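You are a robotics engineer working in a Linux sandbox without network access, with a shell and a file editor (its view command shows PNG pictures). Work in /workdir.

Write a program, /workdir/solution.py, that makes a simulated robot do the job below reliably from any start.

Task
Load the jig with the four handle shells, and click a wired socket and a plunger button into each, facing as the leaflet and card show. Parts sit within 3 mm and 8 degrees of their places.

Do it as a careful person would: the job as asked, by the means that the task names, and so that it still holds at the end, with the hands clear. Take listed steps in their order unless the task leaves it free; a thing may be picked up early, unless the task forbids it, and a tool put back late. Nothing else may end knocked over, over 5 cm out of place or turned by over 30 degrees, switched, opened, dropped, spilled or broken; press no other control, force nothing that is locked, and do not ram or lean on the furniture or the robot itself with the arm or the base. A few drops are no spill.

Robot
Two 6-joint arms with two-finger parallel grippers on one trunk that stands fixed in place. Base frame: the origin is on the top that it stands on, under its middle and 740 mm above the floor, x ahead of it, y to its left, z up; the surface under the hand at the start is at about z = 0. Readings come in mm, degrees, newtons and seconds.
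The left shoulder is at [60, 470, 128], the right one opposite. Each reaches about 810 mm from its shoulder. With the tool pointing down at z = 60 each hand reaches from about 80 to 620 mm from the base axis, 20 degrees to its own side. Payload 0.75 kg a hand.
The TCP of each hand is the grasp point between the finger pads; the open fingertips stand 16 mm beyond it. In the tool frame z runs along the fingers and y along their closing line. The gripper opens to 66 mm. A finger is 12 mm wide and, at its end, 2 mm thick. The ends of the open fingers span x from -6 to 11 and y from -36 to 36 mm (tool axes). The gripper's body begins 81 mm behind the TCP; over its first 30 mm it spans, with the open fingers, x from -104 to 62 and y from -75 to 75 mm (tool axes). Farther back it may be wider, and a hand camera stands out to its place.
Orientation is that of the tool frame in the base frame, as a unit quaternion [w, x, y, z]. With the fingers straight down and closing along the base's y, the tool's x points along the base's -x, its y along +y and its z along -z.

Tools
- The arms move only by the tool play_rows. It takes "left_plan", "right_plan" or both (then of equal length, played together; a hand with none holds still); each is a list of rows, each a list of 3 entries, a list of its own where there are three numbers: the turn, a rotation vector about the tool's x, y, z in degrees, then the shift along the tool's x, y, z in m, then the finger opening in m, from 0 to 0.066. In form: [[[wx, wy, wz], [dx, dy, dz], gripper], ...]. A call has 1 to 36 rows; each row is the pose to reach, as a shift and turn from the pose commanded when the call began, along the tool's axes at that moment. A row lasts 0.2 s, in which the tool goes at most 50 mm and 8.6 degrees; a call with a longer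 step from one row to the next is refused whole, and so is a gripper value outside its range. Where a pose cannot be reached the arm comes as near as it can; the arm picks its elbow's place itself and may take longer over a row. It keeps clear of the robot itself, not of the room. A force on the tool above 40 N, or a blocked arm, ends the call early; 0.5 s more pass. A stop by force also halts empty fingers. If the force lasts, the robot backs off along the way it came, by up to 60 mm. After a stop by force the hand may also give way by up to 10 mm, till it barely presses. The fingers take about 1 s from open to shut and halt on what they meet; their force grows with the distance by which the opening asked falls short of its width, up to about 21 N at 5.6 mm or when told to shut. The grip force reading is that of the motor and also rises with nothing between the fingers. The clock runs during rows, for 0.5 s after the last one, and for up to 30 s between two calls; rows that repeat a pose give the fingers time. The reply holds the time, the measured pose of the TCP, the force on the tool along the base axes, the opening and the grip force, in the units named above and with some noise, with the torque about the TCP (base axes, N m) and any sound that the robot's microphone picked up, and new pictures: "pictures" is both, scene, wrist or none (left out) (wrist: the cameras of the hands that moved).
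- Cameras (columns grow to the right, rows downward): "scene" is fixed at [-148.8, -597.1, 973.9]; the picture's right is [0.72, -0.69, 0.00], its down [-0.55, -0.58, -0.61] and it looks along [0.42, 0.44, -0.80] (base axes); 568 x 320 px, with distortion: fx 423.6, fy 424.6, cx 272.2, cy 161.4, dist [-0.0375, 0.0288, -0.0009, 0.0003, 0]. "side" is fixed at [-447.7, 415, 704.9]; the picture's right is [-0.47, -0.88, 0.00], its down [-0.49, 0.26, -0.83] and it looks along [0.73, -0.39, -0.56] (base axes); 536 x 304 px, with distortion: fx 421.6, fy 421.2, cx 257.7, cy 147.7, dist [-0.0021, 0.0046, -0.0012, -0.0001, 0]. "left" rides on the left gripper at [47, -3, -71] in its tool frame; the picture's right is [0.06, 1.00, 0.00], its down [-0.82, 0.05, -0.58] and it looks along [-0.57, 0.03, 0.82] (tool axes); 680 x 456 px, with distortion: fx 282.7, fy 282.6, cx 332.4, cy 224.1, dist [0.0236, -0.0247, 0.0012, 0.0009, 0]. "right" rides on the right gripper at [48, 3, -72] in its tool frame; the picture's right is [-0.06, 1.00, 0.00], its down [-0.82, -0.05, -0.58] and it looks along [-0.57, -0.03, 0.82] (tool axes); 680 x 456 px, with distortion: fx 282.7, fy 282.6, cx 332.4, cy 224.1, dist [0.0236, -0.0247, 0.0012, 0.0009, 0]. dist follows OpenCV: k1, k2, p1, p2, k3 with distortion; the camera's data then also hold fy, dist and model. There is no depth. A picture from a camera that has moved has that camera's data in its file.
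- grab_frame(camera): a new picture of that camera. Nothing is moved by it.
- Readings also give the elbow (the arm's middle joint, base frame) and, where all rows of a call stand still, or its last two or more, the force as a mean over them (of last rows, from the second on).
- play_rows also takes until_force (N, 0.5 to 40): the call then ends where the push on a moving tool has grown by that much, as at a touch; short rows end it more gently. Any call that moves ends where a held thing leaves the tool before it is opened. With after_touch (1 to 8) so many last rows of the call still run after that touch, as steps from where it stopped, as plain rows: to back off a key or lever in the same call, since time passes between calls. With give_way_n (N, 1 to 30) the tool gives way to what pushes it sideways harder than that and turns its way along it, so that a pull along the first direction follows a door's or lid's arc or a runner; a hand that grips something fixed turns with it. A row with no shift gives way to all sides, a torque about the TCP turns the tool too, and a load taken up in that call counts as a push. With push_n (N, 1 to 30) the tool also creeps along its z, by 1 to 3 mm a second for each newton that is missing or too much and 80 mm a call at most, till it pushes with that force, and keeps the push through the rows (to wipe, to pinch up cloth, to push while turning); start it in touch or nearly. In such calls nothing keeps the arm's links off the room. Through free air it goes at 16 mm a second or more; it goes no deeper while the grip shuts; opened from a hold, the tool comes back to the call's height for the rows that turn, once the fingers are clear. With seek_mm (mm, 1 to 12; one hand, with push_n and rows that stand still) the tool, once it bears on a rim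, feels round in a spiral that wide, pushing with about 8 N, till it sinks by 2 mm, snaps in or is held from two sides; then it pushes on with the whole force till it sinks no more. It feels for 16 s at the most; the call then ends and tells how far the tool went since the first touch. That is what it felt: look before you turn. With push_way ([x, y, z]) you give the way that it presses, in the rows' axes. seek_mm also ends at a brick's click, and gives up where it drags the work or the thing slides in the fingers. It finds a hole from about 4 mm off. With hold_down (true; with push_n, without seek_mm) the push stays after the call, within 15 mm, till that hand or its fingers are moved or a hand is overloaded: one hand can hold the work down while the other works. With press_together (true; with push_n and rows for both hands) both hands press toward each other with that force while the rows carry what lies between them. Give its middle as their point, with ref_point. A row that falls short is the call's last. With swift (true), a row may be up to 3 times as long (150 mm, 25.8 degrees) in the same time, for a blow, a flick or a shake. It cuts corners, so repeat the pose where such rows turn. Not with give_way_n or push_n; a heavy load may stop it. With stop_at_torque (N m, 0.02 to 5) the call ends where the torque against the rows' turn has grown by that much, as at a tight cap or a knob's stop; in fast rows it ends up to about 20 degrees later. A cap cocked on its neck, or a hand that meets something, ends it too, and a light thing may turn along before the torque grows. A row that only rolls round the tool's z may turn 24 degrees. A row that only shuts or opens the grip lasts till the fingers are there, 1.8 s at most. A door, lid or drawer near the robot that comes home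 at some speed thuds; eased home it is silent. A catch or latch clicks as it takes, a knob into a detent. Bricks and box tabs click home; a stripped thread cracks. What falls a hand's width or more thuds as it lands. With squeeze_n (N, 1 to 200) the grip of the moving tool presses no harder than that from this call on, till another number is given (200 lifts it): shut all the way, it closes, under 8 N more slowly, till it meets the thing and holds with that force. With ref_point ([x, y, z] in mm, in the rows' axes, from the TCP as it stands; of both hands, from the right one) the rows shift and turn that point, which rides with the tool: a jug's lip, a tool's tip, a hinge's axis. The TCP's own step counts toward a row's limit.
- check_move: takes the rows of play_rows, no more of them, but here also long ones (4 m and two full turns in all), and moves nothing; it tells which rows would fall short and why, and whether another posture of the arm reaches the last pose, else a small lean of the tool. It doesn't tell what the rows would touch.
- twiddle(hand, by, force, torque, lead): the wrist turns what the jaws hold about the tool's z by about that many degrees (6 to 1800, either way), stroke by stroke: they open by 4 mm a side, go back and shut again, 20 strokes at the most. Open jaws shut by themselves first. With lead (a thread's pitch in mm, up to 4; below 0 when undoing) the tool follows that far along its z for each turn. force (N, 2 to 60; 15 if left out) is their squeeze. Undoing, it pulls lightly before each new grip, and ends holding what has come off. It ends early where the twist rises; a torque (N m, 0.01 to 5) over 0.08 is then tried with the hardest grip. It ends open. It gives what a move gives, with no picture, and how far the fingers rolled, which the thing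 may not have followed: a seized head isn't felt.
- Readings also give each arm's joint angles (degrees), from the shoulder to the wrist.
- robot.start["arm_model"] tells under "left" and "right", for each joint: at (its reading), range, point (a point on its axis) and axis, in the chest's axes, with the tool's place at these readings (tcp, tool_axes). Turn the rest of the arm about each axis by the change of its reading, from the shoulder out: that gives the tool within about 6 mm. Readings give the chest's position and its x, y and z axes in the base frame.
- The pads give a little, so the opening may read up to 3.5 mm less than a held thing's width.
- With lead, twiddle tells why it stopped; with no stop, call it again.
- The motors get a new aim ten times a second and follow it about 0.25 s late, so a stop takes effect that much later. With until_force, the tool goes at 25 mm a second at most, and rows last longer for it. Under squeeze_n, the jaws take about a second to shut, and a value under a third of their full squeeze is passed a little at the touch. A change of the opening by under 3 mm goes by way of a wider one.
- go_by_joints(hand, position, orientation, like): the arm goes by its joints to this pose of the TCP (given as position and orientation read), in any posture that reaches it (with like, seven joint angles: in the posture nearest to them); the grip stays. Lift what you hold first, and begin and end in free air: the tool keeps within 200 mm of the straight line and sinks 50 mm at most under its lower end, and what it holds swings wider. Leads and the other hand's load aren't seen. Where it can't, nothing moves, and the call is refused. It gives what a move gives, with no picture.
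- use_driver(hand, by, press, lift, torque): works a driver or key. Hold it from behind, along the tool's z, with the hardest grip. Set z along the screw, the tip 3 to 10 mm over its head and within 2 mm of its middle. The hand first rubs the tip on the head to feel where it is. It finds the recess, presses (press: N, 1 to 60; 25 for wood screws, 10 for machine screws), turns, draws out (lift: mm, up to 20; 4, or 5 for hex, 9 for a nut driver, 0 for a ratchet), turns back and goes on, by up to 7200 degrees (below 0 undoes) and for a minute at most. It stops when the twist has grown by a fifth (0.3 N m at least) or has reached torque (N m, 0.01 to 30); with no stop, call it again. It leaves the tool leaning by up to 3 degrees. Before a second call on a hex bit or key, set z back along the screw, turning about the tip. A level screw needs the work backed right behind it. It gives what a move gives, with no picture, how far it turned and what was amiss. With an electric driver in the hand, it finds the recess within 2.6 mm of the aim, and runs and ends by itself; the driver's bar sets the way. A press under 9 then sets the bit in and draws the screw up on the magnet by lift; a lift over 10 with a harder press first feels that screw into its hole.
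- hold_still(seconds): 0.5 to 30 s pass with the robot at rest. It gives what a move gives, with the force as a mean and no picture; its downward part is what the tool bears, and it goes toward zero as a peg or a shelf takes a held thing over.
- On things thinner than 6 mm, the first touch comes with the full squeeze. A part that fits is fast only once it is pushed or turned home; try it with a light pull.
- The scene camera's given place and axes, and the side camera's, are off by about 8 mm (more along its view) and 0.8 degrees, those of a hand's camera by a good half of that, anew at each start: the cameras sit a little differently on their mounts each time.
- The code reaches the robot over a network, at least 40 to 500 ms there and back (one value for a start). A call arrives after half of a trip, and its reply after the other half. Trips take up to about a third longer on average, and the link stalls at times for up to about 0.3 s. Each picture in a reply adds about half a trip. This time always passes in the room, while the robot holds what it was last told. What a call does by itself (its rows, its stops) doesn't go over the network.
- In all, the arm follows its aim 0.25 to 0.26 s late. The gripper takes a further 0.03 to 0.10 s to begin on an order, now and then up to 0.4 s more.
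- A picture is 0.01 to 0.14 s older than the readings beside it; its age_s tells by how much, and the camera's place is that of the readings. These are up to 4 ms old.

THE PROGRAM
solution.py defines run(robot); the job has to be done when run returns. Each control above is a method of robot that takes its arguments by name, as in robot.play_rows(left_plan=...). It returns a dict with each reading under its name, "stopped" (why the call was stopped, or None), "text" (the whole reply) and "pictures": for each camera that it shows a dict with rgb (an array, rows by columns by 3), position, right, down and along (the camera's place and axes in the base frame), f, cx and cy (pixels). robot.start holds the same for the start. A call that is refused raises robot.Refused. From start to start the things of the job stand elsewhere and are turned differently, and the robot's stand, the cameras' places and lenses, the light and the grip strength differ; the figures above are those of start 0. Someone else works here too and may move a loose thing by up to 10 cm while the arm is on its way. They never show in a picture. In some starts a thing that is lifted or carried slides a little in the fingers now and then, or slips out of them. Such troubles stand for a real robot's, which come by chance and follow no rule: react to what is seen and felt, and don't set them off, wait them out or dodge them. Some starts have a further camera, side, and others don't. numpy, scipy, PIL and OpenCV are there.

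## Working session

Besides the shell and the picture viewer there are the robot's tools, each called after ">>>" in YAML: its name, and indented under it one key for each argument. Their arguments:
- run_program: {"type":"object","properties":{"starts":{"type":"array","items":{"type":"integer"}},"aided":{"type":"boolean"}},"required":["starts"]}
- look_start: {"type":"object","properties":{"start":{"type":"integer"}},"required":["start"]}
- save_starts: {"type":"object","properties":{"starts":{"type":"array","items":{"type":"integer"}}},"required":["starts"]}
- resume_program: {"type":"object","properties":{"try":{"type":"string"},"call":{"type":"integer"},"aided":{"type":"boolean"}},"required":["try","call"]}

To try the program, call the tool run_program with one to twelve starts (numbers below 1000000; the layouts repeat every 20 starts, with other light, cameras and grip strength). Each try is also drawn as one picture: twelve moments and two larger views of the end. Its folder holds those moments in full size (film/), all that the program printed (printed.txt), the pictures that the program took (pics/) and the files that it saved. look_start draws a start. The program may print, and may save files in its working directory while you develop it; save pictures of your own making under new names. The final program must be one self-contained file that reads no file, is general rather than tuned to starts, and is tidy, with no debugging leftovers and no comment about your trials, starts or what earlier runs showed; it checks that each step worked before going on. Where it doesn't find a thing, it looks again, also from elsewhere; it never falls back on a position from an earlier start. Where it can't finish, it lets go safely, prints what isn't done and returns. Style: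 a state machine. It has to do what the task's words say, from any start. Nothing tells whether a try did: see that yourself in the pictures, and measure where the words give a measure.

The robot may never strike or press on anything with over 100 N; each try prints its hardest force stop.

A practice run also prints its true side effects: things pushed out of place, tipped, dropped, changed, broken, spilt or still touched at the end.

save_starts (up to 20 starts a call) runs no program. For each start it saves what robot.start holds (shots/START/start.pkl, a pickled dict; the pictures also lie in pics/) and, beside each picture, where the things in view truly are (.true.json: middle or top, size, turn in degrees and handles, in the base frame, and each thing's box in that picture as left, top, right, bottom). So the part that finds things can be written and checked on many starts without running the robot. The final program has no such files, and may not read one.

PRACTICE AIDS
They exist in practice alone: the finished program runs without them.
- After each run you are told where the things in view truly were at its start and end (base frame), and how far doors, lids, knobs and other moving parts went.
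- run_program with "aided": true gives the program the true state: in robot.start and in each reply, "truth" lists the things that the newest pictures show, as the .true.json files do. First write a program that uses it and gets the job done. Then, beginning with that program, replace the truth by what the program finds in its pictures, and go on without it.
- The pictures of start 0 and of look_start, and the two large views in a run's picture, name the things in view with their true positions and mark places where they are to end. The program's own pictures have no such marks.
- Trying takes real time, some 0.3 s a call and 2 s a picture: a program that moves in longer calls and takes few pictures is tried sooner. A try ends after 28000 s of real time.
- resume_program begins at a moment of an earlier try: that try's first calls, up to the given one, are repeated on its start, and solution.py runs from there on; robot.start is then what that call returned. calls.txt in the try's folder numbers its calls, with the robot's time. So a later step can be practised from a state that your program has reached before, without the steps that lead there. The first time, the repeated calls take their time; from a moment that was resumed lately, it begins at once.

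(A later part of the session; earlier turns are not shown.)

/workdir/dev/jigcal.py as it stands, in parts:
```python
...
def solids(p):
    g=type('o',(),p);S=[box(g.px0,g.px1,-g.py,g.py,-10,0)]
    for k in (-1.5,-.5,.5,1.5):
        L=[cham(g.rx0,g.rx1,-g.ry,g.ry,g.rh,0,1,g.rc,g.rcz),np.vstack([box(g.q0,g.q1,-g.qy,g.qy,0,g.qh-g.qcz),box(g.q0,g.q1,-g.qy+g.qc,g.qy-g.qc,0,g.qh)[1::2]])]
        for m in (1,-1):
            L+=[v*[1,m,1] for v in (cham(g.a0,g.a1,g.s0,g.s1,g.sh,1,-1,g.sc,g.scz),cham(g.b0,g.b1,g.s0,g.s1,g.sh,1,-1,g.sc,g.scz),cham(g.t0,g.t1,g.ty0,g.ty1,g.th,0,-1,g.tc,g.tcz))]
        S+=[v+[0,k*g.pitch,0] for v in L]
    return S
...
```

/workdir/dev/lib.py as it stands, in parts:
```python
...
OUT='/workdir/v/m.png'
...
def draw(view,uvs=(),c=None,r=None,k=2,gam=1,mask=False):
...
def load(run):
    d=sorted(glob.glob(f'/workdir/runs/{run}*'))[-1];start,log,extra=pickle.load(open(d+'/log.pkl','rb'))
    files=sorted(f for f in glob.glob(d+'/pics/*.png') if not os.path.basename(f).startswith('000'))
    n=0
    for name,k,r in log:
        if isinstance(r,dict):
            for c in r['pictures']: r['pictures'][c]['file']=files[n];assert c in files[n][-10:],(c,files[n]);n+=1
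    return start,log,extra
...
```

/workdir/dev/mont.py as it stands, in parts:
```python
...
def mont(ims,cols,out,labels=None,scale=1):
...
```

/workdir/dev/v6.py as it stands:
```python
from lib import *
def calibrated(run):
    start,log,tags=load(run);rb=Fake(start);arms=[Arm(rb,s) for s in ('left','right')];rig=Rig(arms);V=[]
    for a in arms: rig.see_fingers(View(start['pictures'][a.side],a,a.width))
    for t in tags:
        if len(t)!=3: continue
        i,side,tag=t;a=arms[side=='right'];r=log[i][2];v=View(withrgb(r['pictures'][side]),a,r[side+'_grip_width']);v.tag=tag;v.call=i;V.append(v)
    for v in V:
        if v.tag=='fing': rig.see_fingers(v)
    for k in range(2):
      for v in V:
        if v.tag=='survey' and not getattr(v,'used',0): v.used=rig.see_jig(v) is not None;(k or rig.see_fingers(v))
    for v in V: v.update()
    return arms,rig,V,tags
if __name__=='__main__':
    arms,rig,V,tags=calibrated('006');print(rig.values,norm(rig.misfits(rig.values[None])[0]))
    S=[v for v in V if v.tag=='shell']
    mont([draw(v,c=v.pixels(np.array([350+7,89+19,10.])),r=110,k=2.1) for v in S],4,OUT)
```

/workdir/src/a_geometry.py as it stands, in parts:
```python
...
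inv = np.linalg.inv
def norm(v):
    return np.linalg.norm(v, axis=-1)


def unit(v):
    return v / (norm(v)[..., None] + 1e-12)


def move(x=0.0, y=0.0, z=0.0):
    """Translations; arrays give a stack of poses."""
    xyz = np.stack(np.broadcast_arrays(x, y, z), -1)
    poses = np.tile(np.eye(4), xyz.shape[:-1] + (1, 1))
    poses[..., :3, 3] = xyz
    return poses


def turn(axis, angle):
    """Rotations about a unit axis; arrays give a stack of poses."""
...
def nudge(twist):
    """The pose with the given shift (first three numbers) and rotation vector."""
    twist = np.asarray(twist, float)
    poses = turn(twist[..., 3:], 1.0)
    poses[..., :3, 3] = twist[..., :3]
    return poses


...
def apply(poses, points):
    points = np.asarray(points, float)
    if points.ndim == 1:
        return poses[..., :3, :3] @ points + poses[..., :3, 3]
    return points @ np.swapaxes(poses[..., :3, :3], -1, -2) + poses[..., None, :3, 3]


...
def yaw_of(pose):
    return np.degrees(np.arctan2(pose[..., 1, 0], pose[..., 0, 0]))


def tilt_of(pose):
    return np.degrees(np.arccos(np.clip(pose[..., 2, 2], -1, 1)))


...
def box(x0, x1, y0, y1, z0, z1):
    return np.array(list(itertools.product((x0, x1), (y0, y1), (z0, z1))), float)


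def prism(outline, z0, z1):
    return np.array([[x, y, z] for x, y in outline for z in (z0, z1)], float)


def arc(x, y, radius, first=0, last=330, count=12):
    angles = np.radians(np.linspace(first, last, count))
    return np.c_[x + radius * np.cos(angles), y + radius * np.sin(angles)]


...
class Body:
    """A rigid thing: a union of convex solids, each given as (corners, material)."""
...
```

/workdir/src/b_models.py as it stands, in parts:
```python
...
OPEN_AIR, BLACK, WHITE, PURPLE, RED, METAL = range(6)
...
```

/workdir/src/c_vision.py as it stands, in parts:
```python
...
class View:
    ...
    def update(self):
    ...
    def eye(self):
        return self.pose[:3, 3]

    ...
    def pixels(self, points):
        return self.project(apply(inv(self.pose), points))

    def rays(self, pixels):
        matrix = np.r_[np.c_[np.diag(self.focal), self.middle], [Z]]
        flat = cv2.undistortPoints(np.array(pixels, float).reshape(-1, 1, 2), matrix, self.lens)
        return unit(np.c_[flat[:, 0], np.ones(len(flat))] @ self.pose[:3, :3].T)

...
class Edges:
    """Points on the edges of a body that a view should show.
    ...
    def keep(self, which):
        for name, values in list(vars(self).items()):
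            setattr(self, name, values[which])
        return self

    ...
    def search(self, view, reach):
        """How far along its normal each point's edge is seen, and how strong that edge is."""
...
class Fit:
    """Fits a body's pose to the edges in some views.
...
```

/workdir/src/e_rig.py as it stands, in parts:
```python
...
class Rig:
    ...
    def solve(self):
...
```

View /workdir/v/m.png

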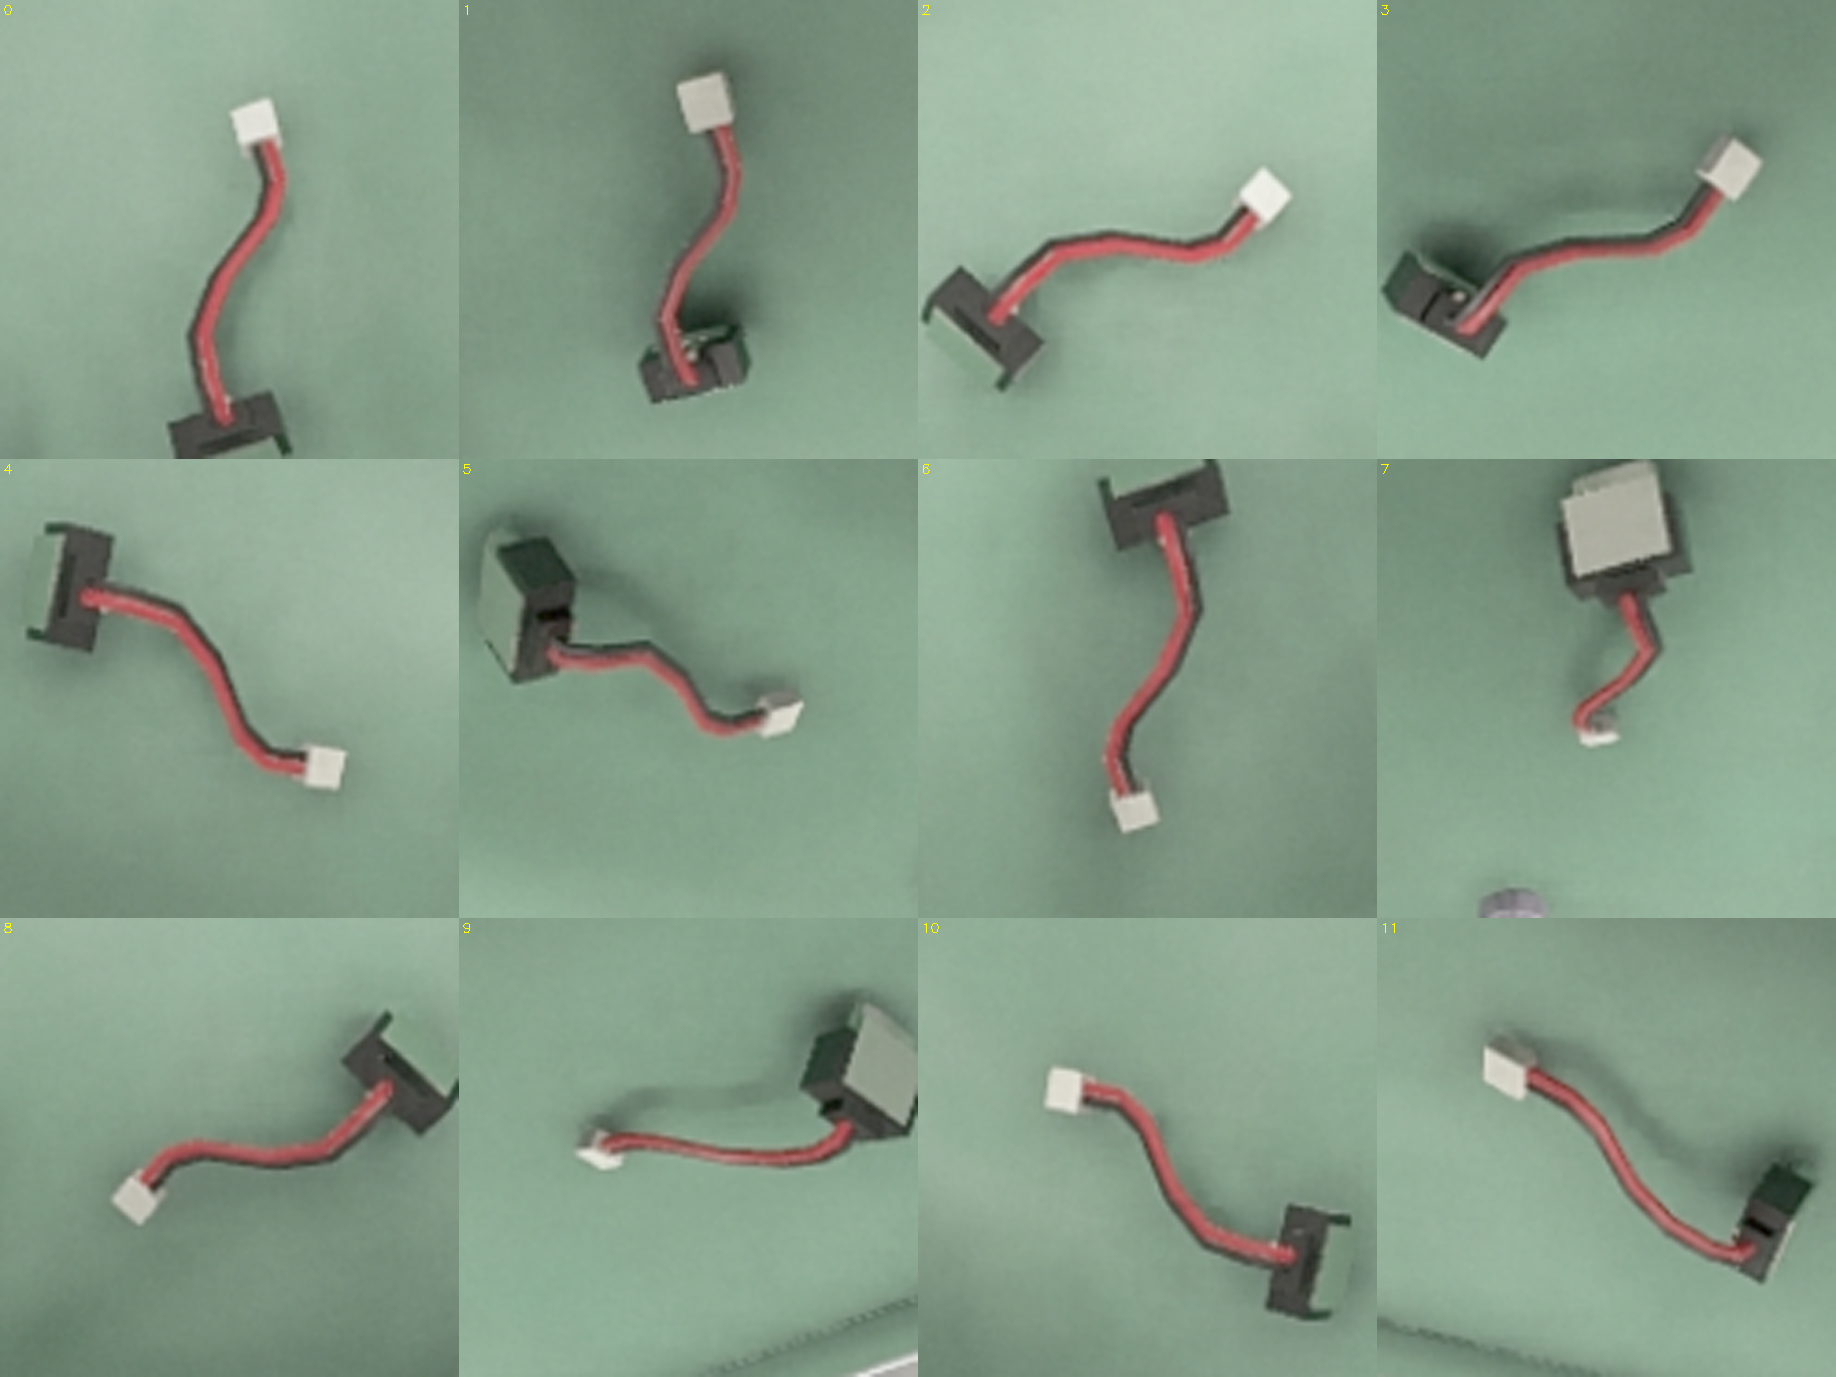

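View /workdir/v/m2.png

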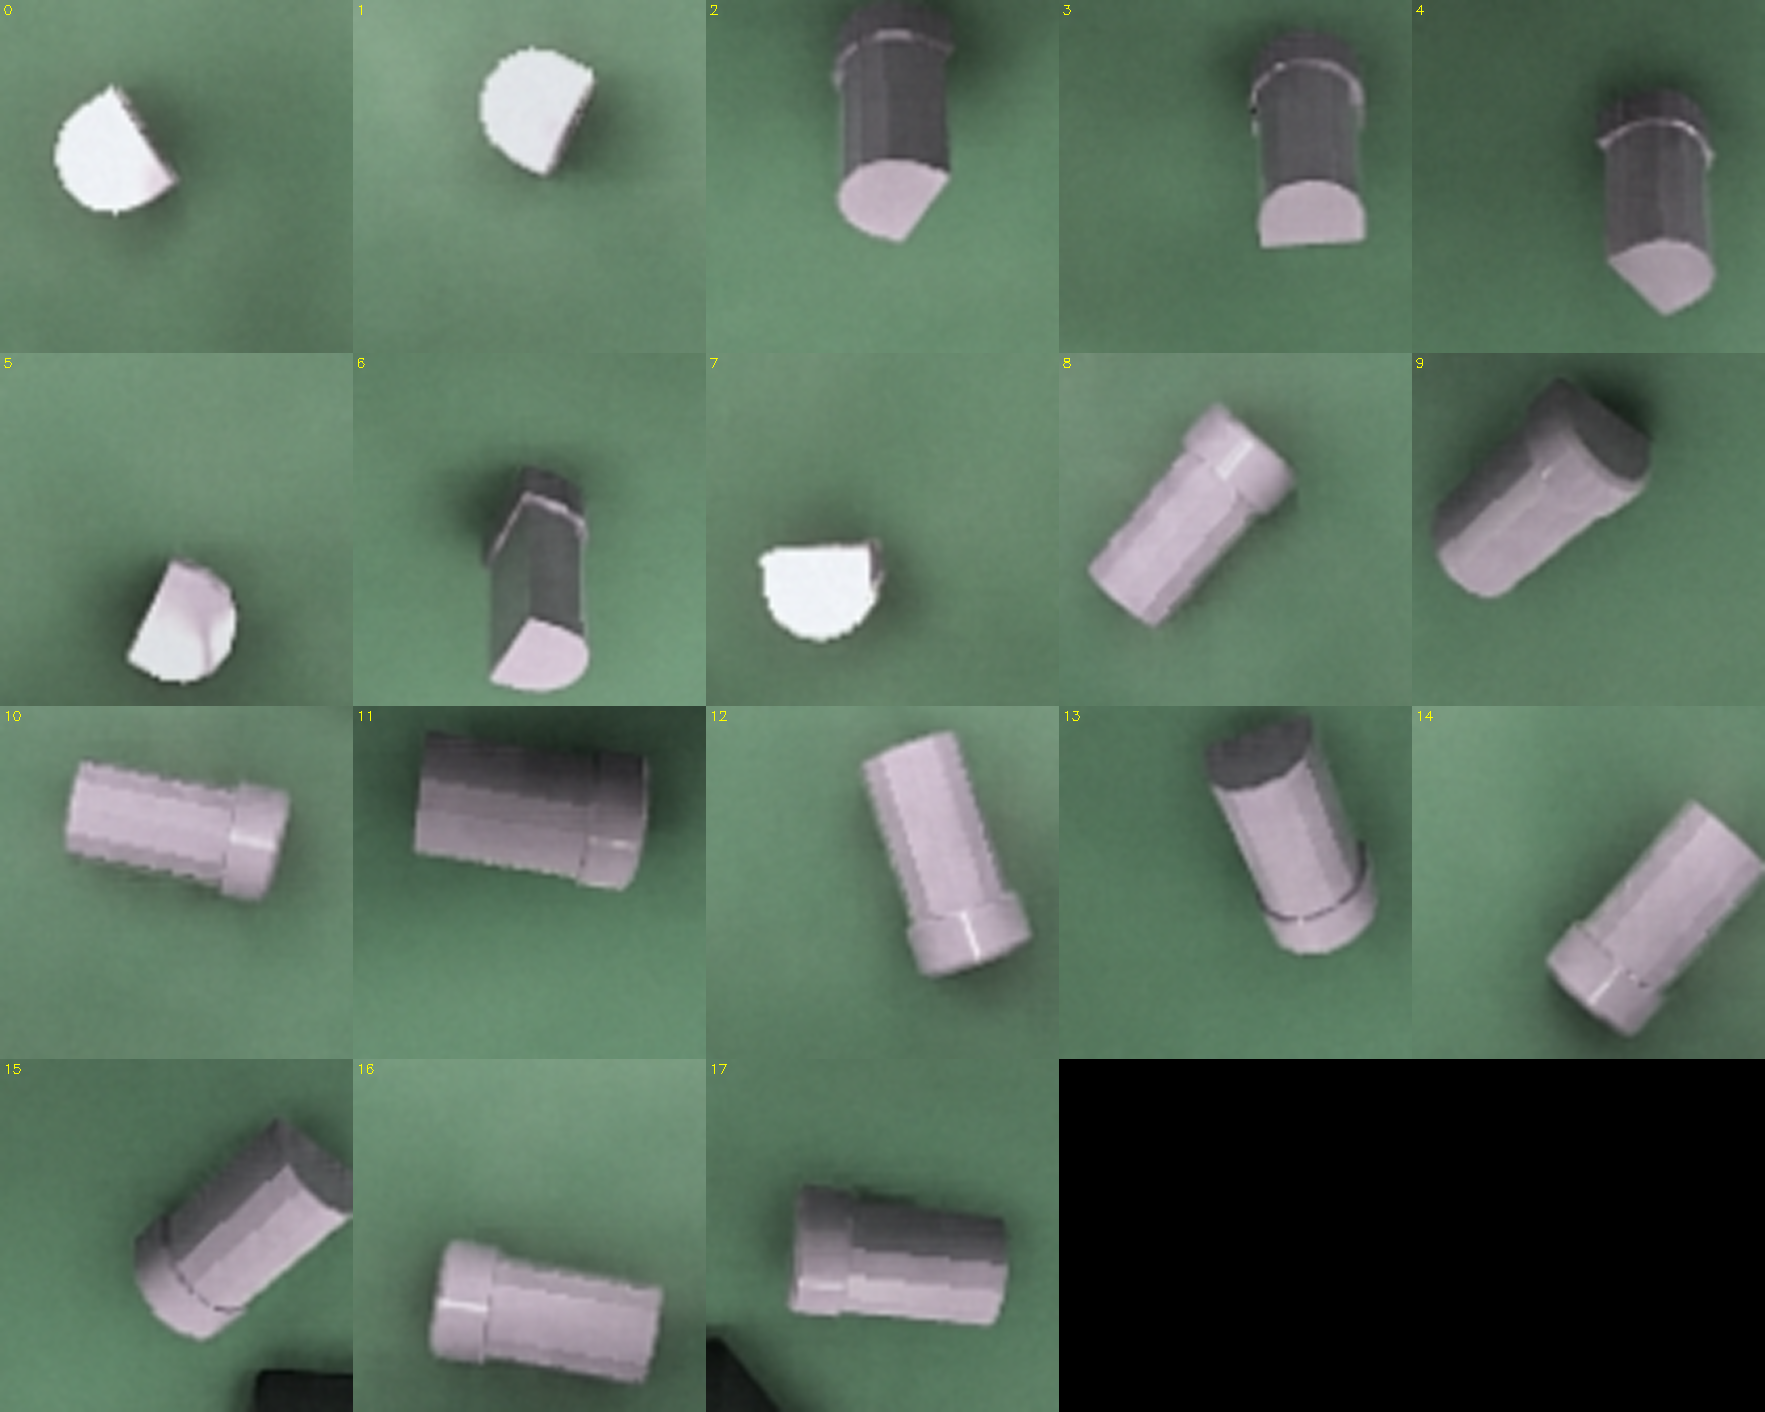

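```bash
cd /workdir/dev; cat > m3.py <<'E'
from v6 import *
arms,rig,V,tags=calibrated('006');S=[v for v in V if v.tag=='socket']
def px(i,x,y):
    c=S[i].pixels(np.array([329,-95,6.]));o=np.array([int(c[0]-62),int(c[1]-62)])
    return o+(np.array([x-459*(i%4),y-459*(i//4)])+.5)/3.7-.5
def tri(obs):
    A=np.zeros((3,3));b=np.zeros(3)
    for i,x,y in obs:
        d=S[i].rays([px(i,x,y)])[0];M=np.eye(3)-np.outer(d,d);A+=M;b+=M@S[i].eye
    p=np.linalg.solve(A,b);return p,np.array([px(i,x,y)-S[i].pixels(p) for i,x,y in obs])
start=[(0,226,412),(1,689,378),(2,997,315),(3,1463,328),(4,90,598),(5,556,655),(6,1164,522),(7,1629,600),(8,383,1090),(9,850,1132),(10,1286,1254),(11,1748,1250)]
p,res=tri(start);print(p,res.T)
for v,r in zip(S,res): v.middle=v.middle+r
P=dict(start=start,plug=[(0,255,120),(2,1266,195),(4,324,767),(6,1135,812),(8,135,1200),(10,1065,1090),(1,706,102),(3,1735,168),(5,780,718),(11,1505,1073)],
 b1=[(0,203,330),(1,668,320),(2,1055,253),(3,1520,270),(4,178,620),(5,645,657),(6,1189,605),(7,1648,648),(8,328,1148),(10,1212,1235)],
 b3=[(0,268,207),(2,1195,253),(4,243,735),(6,1120,738),(8,200,1148),(10,1142,1112),(3,1655,245),(5,700,715)],
 end=[(0,268,146),(2,1250,217),(4,303,768),(6,1126,790),(8,150,1180),(10,1085,1087),(3,1715,195),(5,763,722)],
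 mtl=[(7,1574,577),(5,520,683)],mtr=[(7,1672,557),(9,905,1133)],mtr2=[(7,1672,557),(5,520,683)],mtl2=[(7,1574,577),(5,524,600),(9,905,1133)],
 mbl=[(7,1561,503),(5,498,545)],
 backl=[(0,272,392),(2,1043,342),(4,92,652),(6,1117,548),(8,343,1060),(10,1290,1206)],backr=[(0,168,423),(2,960,267),(4,113,536),(6,1228,512),(8,421,1136),(10,1267,1306)])
F=move(0,0,0)
pts={k:tri(o) for k,o in P.items()}
F=move(332+2,-103-1.5,2)@turn(Z,-75)@turn(Y,-29)
for k,(p,r) in pts.items(): print(k,p,apply(inv(F),p),np.abs(r).max().round(1))
pickle.dump([v.middle for v in S],open('sockmid.pkl','wb'))
E
python m3.py
```

```text
[ 326.63 -112.88   11.18] [[ 1.87 -0.04  0.77  0.99  0.88  1.91 -0.17  0.75 -0.01  2.57  0.66  0.2 ]
 [ 2.01 -0.34  2.05  0.93  2.12  0.28  2.48 -1.54  2.63  0.27  1.92  0.33]]
start [ 326.58 -112.91   11.1 ] [ 9.84 -9.35  4.95] 2.9
plug [331.43 -82.04   2.59] [-19.27   3.33  11.35] 3.1
b1 [ 324.72 -104.26    9.16] [ 1.17 -8.91  7.54] 2.9
b3 [332.51 -91.86   5.96] [-9.1   1.83  9.57] 3.9
end [332.44 -84.61   3.57] [-16.4    3.64  10.88] 3.8
mtl [ 332.03 -114.3     9.29] [11.37 -4.44  2.03] 2.6
mtr [ 321.9  -118.42   10.63] [ 13.2  -15.29   2.54] 0.1
mtr2 [ 323.48 -118.85   16.18] [ 16.62 -13.88   7.  ] 10.2
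mtl2 [ 326.17 -118.01   11.27] [ 14.13 -11.06   2.76] 14.5
mbl [ 331.43 -116.     -5.21] [  5.64  -5.46 -11.37] 7.1
backl [ 331.57 -111.12    3.82] [ 5.92 -4.07 -1.21] 2.8
backr [ 319.8  -114.07    4.5 ] [  6.08 -16.19  -0.51] 3.1
```

```bash
cd /workdir/dev; cat > shape.py <<'E'
from v6 import *
def shapefit(make,p,groups,reaches,free,sig=1.0,slack=1.5,select=None,step=2.5,poseprior=None):
    """groups: list of [pose, views]; returns p, updates poses and view.middle"""
    p=dict(p);p0=dict(p);nv=sum(len(g[1]) for g in groups);dr=np.zeros((nv,2));mid0=[v.middle.copy() for g in groups for v in g[1]]
    for r in reaches:
        B=Body(make(p));C=B.corners
        dC=np.array([(np.vstack([c for c,m in make({**p,k:p[k]+1e-3})])-C)/1e-3 for k in free])
        ia=norm(B.ends[:,:,None]-C).argmin(-1)
        own=np.repeat(np.arange(len(B.solids)),[len(c) for c,m in B.solids])
        ia=(norm(B.ends[:,:,None]-C)+1e3*(own!=B.owners[:,None,None])).argmin(-1)
        n=len(free)+6*len(groups)+2*nv;H=np.zeros((n,n));b=np.zeros(n);k=0;tot=ok=0
        for gi,(M,views) in enumerate(groups):
            for v in views:
                e=Edges(B,M,v,step=step)
                if select: e.keep(select(e))
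                o,s=e.search(v,r);T=inv(v.pose)@M;ins=apply(T,e.points)
                pull=np.c_[e.normals,-(e.normals*ins[:,:2]).sum(1)/ins[:,2]];pull=(pull*283/ins[:,2:])@T[:3,:3]
                d=B.ends[:,1]-B.ends[:,0];t=((e.points[:,None]-B.ends[:,0])*d).sum(-1)/(d*d).sum(-1);ei=(norm(B.ends[:,0]+t[...,None]*d-e.points[:,None])+norm(d-e.along[:,None])).argmin(1);t=t[np.arange(len(t)),ei]
                dP=dC[:,ia[ei,0]]*(1-t)[:,None]+dC[:,ia[ei,1]]*t[:,None]
                J=np.zeros((len(o),n));J[:,:len(free)]=np.einsum('knd,nd->nk',dP,pull);a=len(free)+6*gi;J[:,a:a+3]=pull;J[:,a+3:a+6]=np.radians(np.cross(e.points,pull));a=len(free)+6*len(groups)+2*k;J[:,a:a+2]=e.normals
                sc=max(r/3,.5);w=e.weights*s**2/(s**2+49)/(1+(o/sc)**2)**2/sc**2;H+=J.T@(J*w[:,None]);b+=J.T@(w*-o);k+=1;tot+=e.weights.sum();ok+=(e.weights*s**2/(s**2+49)*np.exp(-.5*(o/.7)**2)).sum()
        sp=np.r_[np.full(len(free),sig**-2.),np.tile(np.array(poseprior or [2]*6,float)**-2,len(groups)),np.full(2*nv,slack**-2.)]
        x=-np.linalg.solve(H+np.diag(sp),b+sp*np.r_[[p[k]-p0[k] for k in free],np.zeros(6*len(groups)),dr.ravel()])
        for k,d in zip(free,x): p[k]+=d
        for gi,g in enumerate(groups): g[0]=g[0]@nudge(x[len(free)+6*gi:][:6])
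        dr+=x[len(free)+6*len(groups):].reshape(-1,2)
        for v,m,d in zip([v for g in groups for v in g[1]],mid0,dr): v.middle=m+d
    print('score %.2f'%(ok/tot),' '.join('%s=%.2f'%kv for kv in p.items()));return p
def overlay(B,M,v,c,r,k,gam=.6,step=1.5,screens=()):
    return draw(v,[Edges(B,M,v,screens,step=step).pixels],v.pixels(apply(M,np.array(c,float))),r,k,gam)
E
cat > m4.py <<'E'
from shape import *
arms,rig,V,tags=calibrated('006');S=[v for v in V if v.tag=='socket']
for v,m in zip(S,pickle.load(open('sockmid.pkl','rb'))): v.middle=m+[0,-1]*np.array(S.index(v)%2==1)*0
def tube(a,b,r):
    d=unit(b-a);u=unit(np.cross(d,Z));w=np.cross(d,u);ring=arc(0,0,r,0,315,8)@np.array([u,w]);return np.vstack([a-.2*d+ring,b+.2*d+ring])
def make(p):
    g=type('o',(),p);W=np.array([[p[c+str(i)] for c in 'xyz'] for i in range(6)])
    out=[(box(g.a0,g.a1,-g.ay,g.ay,g.az0,g.az1),BLACK),(box(g.b0,g.b1,g.by0,g.by1,g.az1-1,g.bz1),BLACK),(box(0,g.m1,-g.my,g.my,g.mz0,g.mz1),METAL),
      (box(g.px-g.pl,g.px+g.pl,g.py-g.pw,g.py+g.pw,g.pz-g.ph,g.pz+g.ph),WHITE)]
    out+=[(tube(a,b,g.r),RED) for a,b in zip(W,W[1:])]
    out+=[(tube(a,b,g.r)+[0,g.ky,g.kz],BLACK) for a,b in zip(W,W[1:])]
    return out
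p=dict(a0=-3.2,a1=1.8,ay=6.05,az0=.5,az1=5,b0=-1.2,b1=2.6,by0=-5.2,by1=5.2,bz1=9.5,m1=3,my=5.3,mz0=0.5,mz1=8.2,px=-28.4,py=13.4,pz=16,pl=2,pw=2.1,ph=1.3,r=.65,ky=-.7,kz=-.7)
for i,w in enumerate([(.6,.75,10.4),(-8,1.2,13.3),(-12.5,5.3,14.6),(-18.3,11.9,15.4),(-22,13.8,16.2),(-26.4,13.8,16.6)]): p.update(dict(zip([c+str(i) for c in 'xyz'],w)))
F=move(334,-104.5,2)@turn(Z,-75)@turn(Y,-29)@move(9.2,-10.1,-5.8)
G=[[F,S]]
p=shapefit(make,p,G,(4,3,3,2.5,2,2,2,1.5,1.5,1.5,1.5),list(p),.8,poseprior=[.3,.3,.3,2,2,2])
F=G[0][0];print(F[:3,3],yaw_of(F),tilt_of(F),F[2,:3]);B=Body(make(p));pickle.dump((p,F,[v.middle for v in S]),open('sock.pkl','wb'))
mont([overlay(B,F,S[i],(0,0,5),30,7.5) for i in (1,3,4,5,7,9,10,11)]+[overlay(B,F,S[i],(-14,6,10),62,3.6) for i in (2,3,5,9)],4,OUT)
E
python m4.py
```

```text
score 0.59 a0=-2.91 a1=2.88 ay=6.03 az0=1.83 az1=4.66 b0=-2.27 b1=3.05 by0=-6.00 by1=6.04 bz1=8.26 m1=3.03 my=4.80 mz0=-0.32 mz1=8.37 px=-28.63 py=12.99 pz=16.43 pl=2.40 pw=2.22 ph=1.10 r=0.76 ky=-1.24 kz=0.04 x0=1.27 y0=0.48 z0=11.62 x1=-8.45 y1=1.20 z1=13.29 x2=-13.25 y2=4.94 z2=14.42 x3=-18.14 y3=11.77 z3=15.69 x4=-21.89 y4=13.73 z4=16.05 x5=-26.41 y5=13.67 z5=16.15
[ 327.3  -117.97    1.78] -75.54738522668013 30.14418899534424 [0.5  0.01 0.86]
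```

View /workdir/v/m.png

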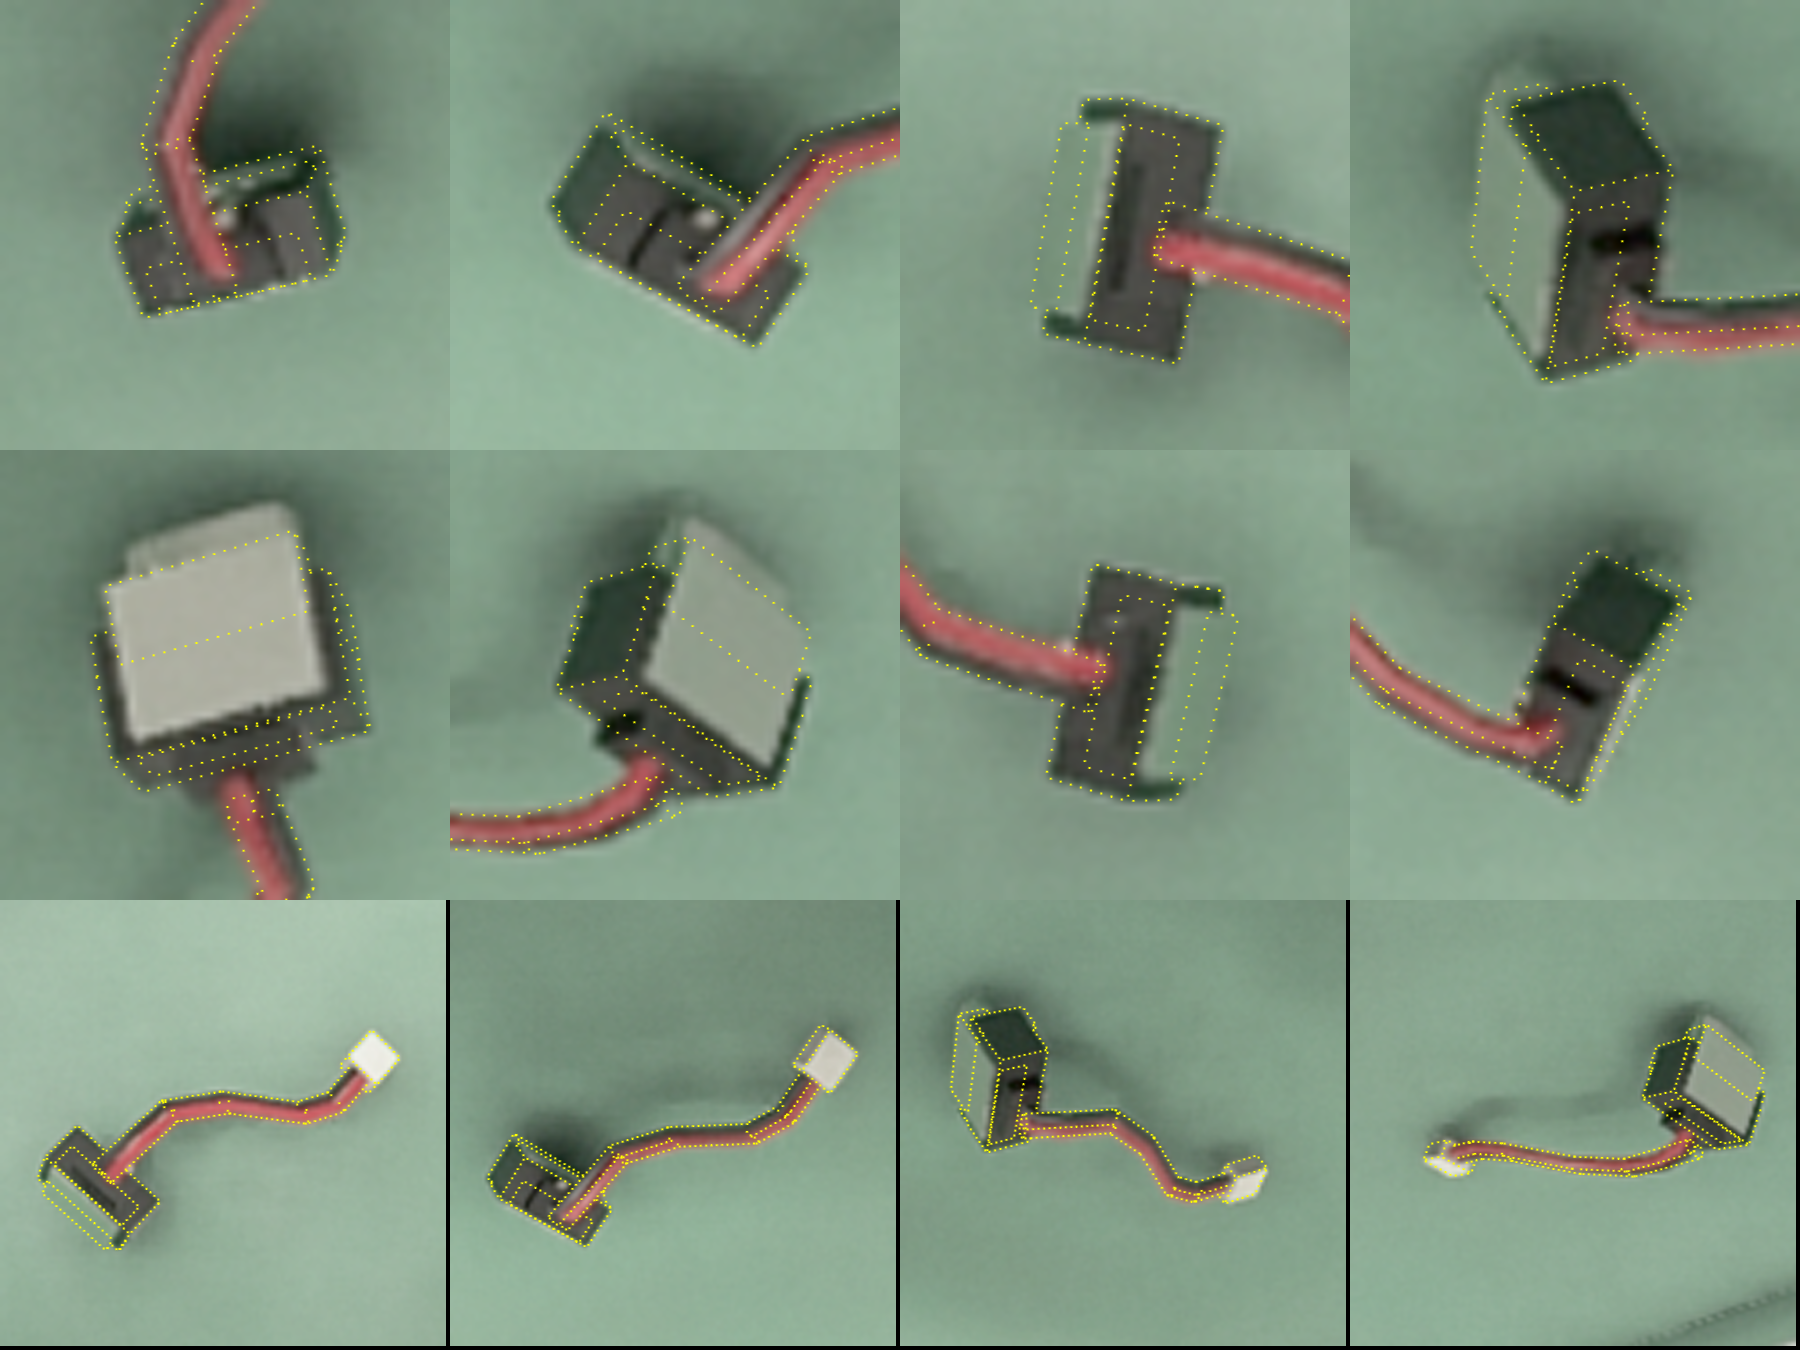

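```bash
cd /workdir/dev; cat > m5.py <<'E'
from shape import *
arms,rig,V,tags=calibrated('006');S=[v for v in V if v.tag=='socket']
p,F,mids=pickle.load(open('sock.pkl','rb'))
for v,m in zip(S,mids): v.middle=m
def tube(a,b,r):
    d=unit(b-a);u=unit(np.cross(d,Z));w=np.cross(d,u);ring=arc(0,0,r,0,315,8)@np.array([u,w]);return np.vstack([a-.2*d+ring,b+.2*d+ring])
def make(p):
    g=type('o',(),p);W=np.array([[p[c+str(i)] for c in 'xyz'] for i in range(7)])
    out=[(box(-g.a,g.a,-g.ay,g.ay,g.az0,g.az1),BLACK),(box(g.b0,g.b1,-g.by,g.by,g.az1-1,g.bz1),BLACK),(box(g.m0,g.a+.1,-g.my,g.my,g.mz0,g.mz1),METAL),(box(g.s0,g.s1,-g.sy,g.sy,g.sz,1),METAL),
      (box(g.px-g.pl,g.px+g.pl,g.py-g.pw,g.py+g.pw,g.pz-g.ph,g.pz+g.ph),WHITE)]
    out+=[(tube(a,b,g.r),RED) for a,b in zip(W,W[1:])]
    out+=[(tube(a,b,g.r)+[0,g.ky,g.kz],BLACK) for a,b in zip(W,W[1:])]
    return out
F=F@move(.4,0,-2.6)
p=dict(a=2.65,ay=6,az0=4.4,az1=10.9,b0=-2.6,b1=.5,by=3,bz1=13.2,m0=-2.4,my=4.8,mz0=2.3,mz1=10.3,s0=-1.4,s1=1.8,sy=4.2,sz=0,px=-29,py=13,pz=19,pl=2.4,pw=2.2,ph=1.1,r=.7,ky=-1.2,kz=0)
for i,w in enumerate([(.5,.5,13),(-2.5,.6,15),(-8.85,1.2,15.9),(-13.6,4.94,17),(-18.5,11.8,18.3),(-22.3,13.7,18.65),(-26.8,13.7,18.75)]): p.update(dict(zip([c+str(i) for c in 'xyz'],w)))
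G=[[F,S]]
p=shapefit(make,p,G,(3,2.5,2,2,2,1.5,1.5,1.5,1.5),list(p),.6,poseprior=[.3,.3,.3,2,2,2])
F=G[0][0];print(F[:3,3],yaw_of(F),tilt_of(F),F[2,:3]);B=Body(make(p));print([apply(F,c)[:,2].min().round(2) for c,m in B.solids[:5]])
ims=[overlay(B,F,S[i],(0,0,7),30,6) for i in (1,3,4,5,7,9,10,11)]+[overlay(B,F,S[i],(-14,6,10),60,3) for i in (5,9)]
def mk(p):
    g=type('o',(),p)
    D=lambda r,f:np.vstack([arc(0,0,r,0,180,9),[[-r,-f],[r,-f]]])
    return [(prism(D(g.R,g.Fl),0,g.h),PURPLE),(prism(D(g.r,g.f),g.h-.5,g.H),PURPLE)]
U=[v for v in V if v.tag=='button'];Ly=[v for v in V if v.tag=='lying']
q=dict(R=5.3,Fl=3.7,h=4.5,r=4.7,f=3.1,H=19);B=Body(mk(q))
def best(views,P): return max([Fit(B,M,views,(8,6,4,2),prior=(M,(5,5,5,4,4,9)),slack=1.5) for M in P],key=Fit.merit)
a=best(U,[move(354+x,-40+y,0)@turn(Z,w) for w in range(31,390,90) for x,y in ((0,0),(-3,-2),(-5,-3))]);print(a.score,a.pose[:3,3],yaw_of(a.pose),tilt_of(a.pose))
b=best(Ly,[move(316+x,-332+y,3.7)@turn(Z,w)@turn(X,90)@move(z=-9.5) for w in range(-44,300,90) for x,y in ((0,0),(-2,-3),(-4,-2))]);print(b.score,b.pose[:3,3],yaw_of(b.pose),tilt_of(b.pose),b.pose[2,:3])
G=[[a.pose,U],[b.pose,Ly]];q=shapefit(mk,q,G,(3,2,2,1.5,1.5,1.5),list(q),1);B=Body(mk(q));print([(g[0][:3,3],g[0][2,:3]) for g in G])
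ims+=[overlay(B,G[0][0],U[i],(0,0,10),36,5,1) for i in (0,2,3,6)]+[overlay(B,G[1][0],Ly[i],(0,0,10),36,5,1) for i in (0,1,3,5,7,9)]
mont(ims,5,OUT)
E
python m5.py
```

```text
score 0.71 a=2.70 ay=6.07 az0=4.84 az1=10.92 b0=-1.83 b1=0.38 by=3.26 bz1=13.00 m0=-2.58 my=4.82 mz0=2.81 mz1=10.79 s0=-1.64 s1=1.86 sy=4.20 sz=0.83 px=-29.26 py=12.97 pz=18.89 pl=2.39 pw=2.23 ph=1.09 r=0.76 ky=-1.23 kz=0.04 x0=0.37 y0=0.77 z0=13.53 x1=-2.68 y1=0.65 z1=15.50 x2=-9.26 y2=1.25 z2=16.01 x3=-13.91 y3=5.07 z3=17.19 x4=-18.66 y4=11.69 z4=18.28 x5=-22.42 y5=13.70 z5=18.60 x6=-26.80 y6=13.67 z6=18.63
[ 327.78 -119.75   -1.15] -75.65632951919953 29.107503140243246 [0.49 0.01 0.87]
[np.float64(1.73), np.float64(6.6), np.float64(0.02), np.float64(-1.25), np.float64(-0.92)]
0.17156820581288862 [348.65 -42.03   0.54] -65.34449135717439 3.0988060096743344
0.19379285941747998 [ 304.41 -339.49    4.83] 135.70692965214369 88.22997601528175 [-0.1   0.99  0.03]
score 0.17 R=5.00 Fl=3.60 h=4.17 r=4.76 f=3.14 H=18.85
[(array([348.65, -42.18,   0.67]), array([ 0.06, -0.03,  1.  ])), (array([ 304.45, -339.35,    4.96]), array([-0.13,  0.99,  0.03]))]
```

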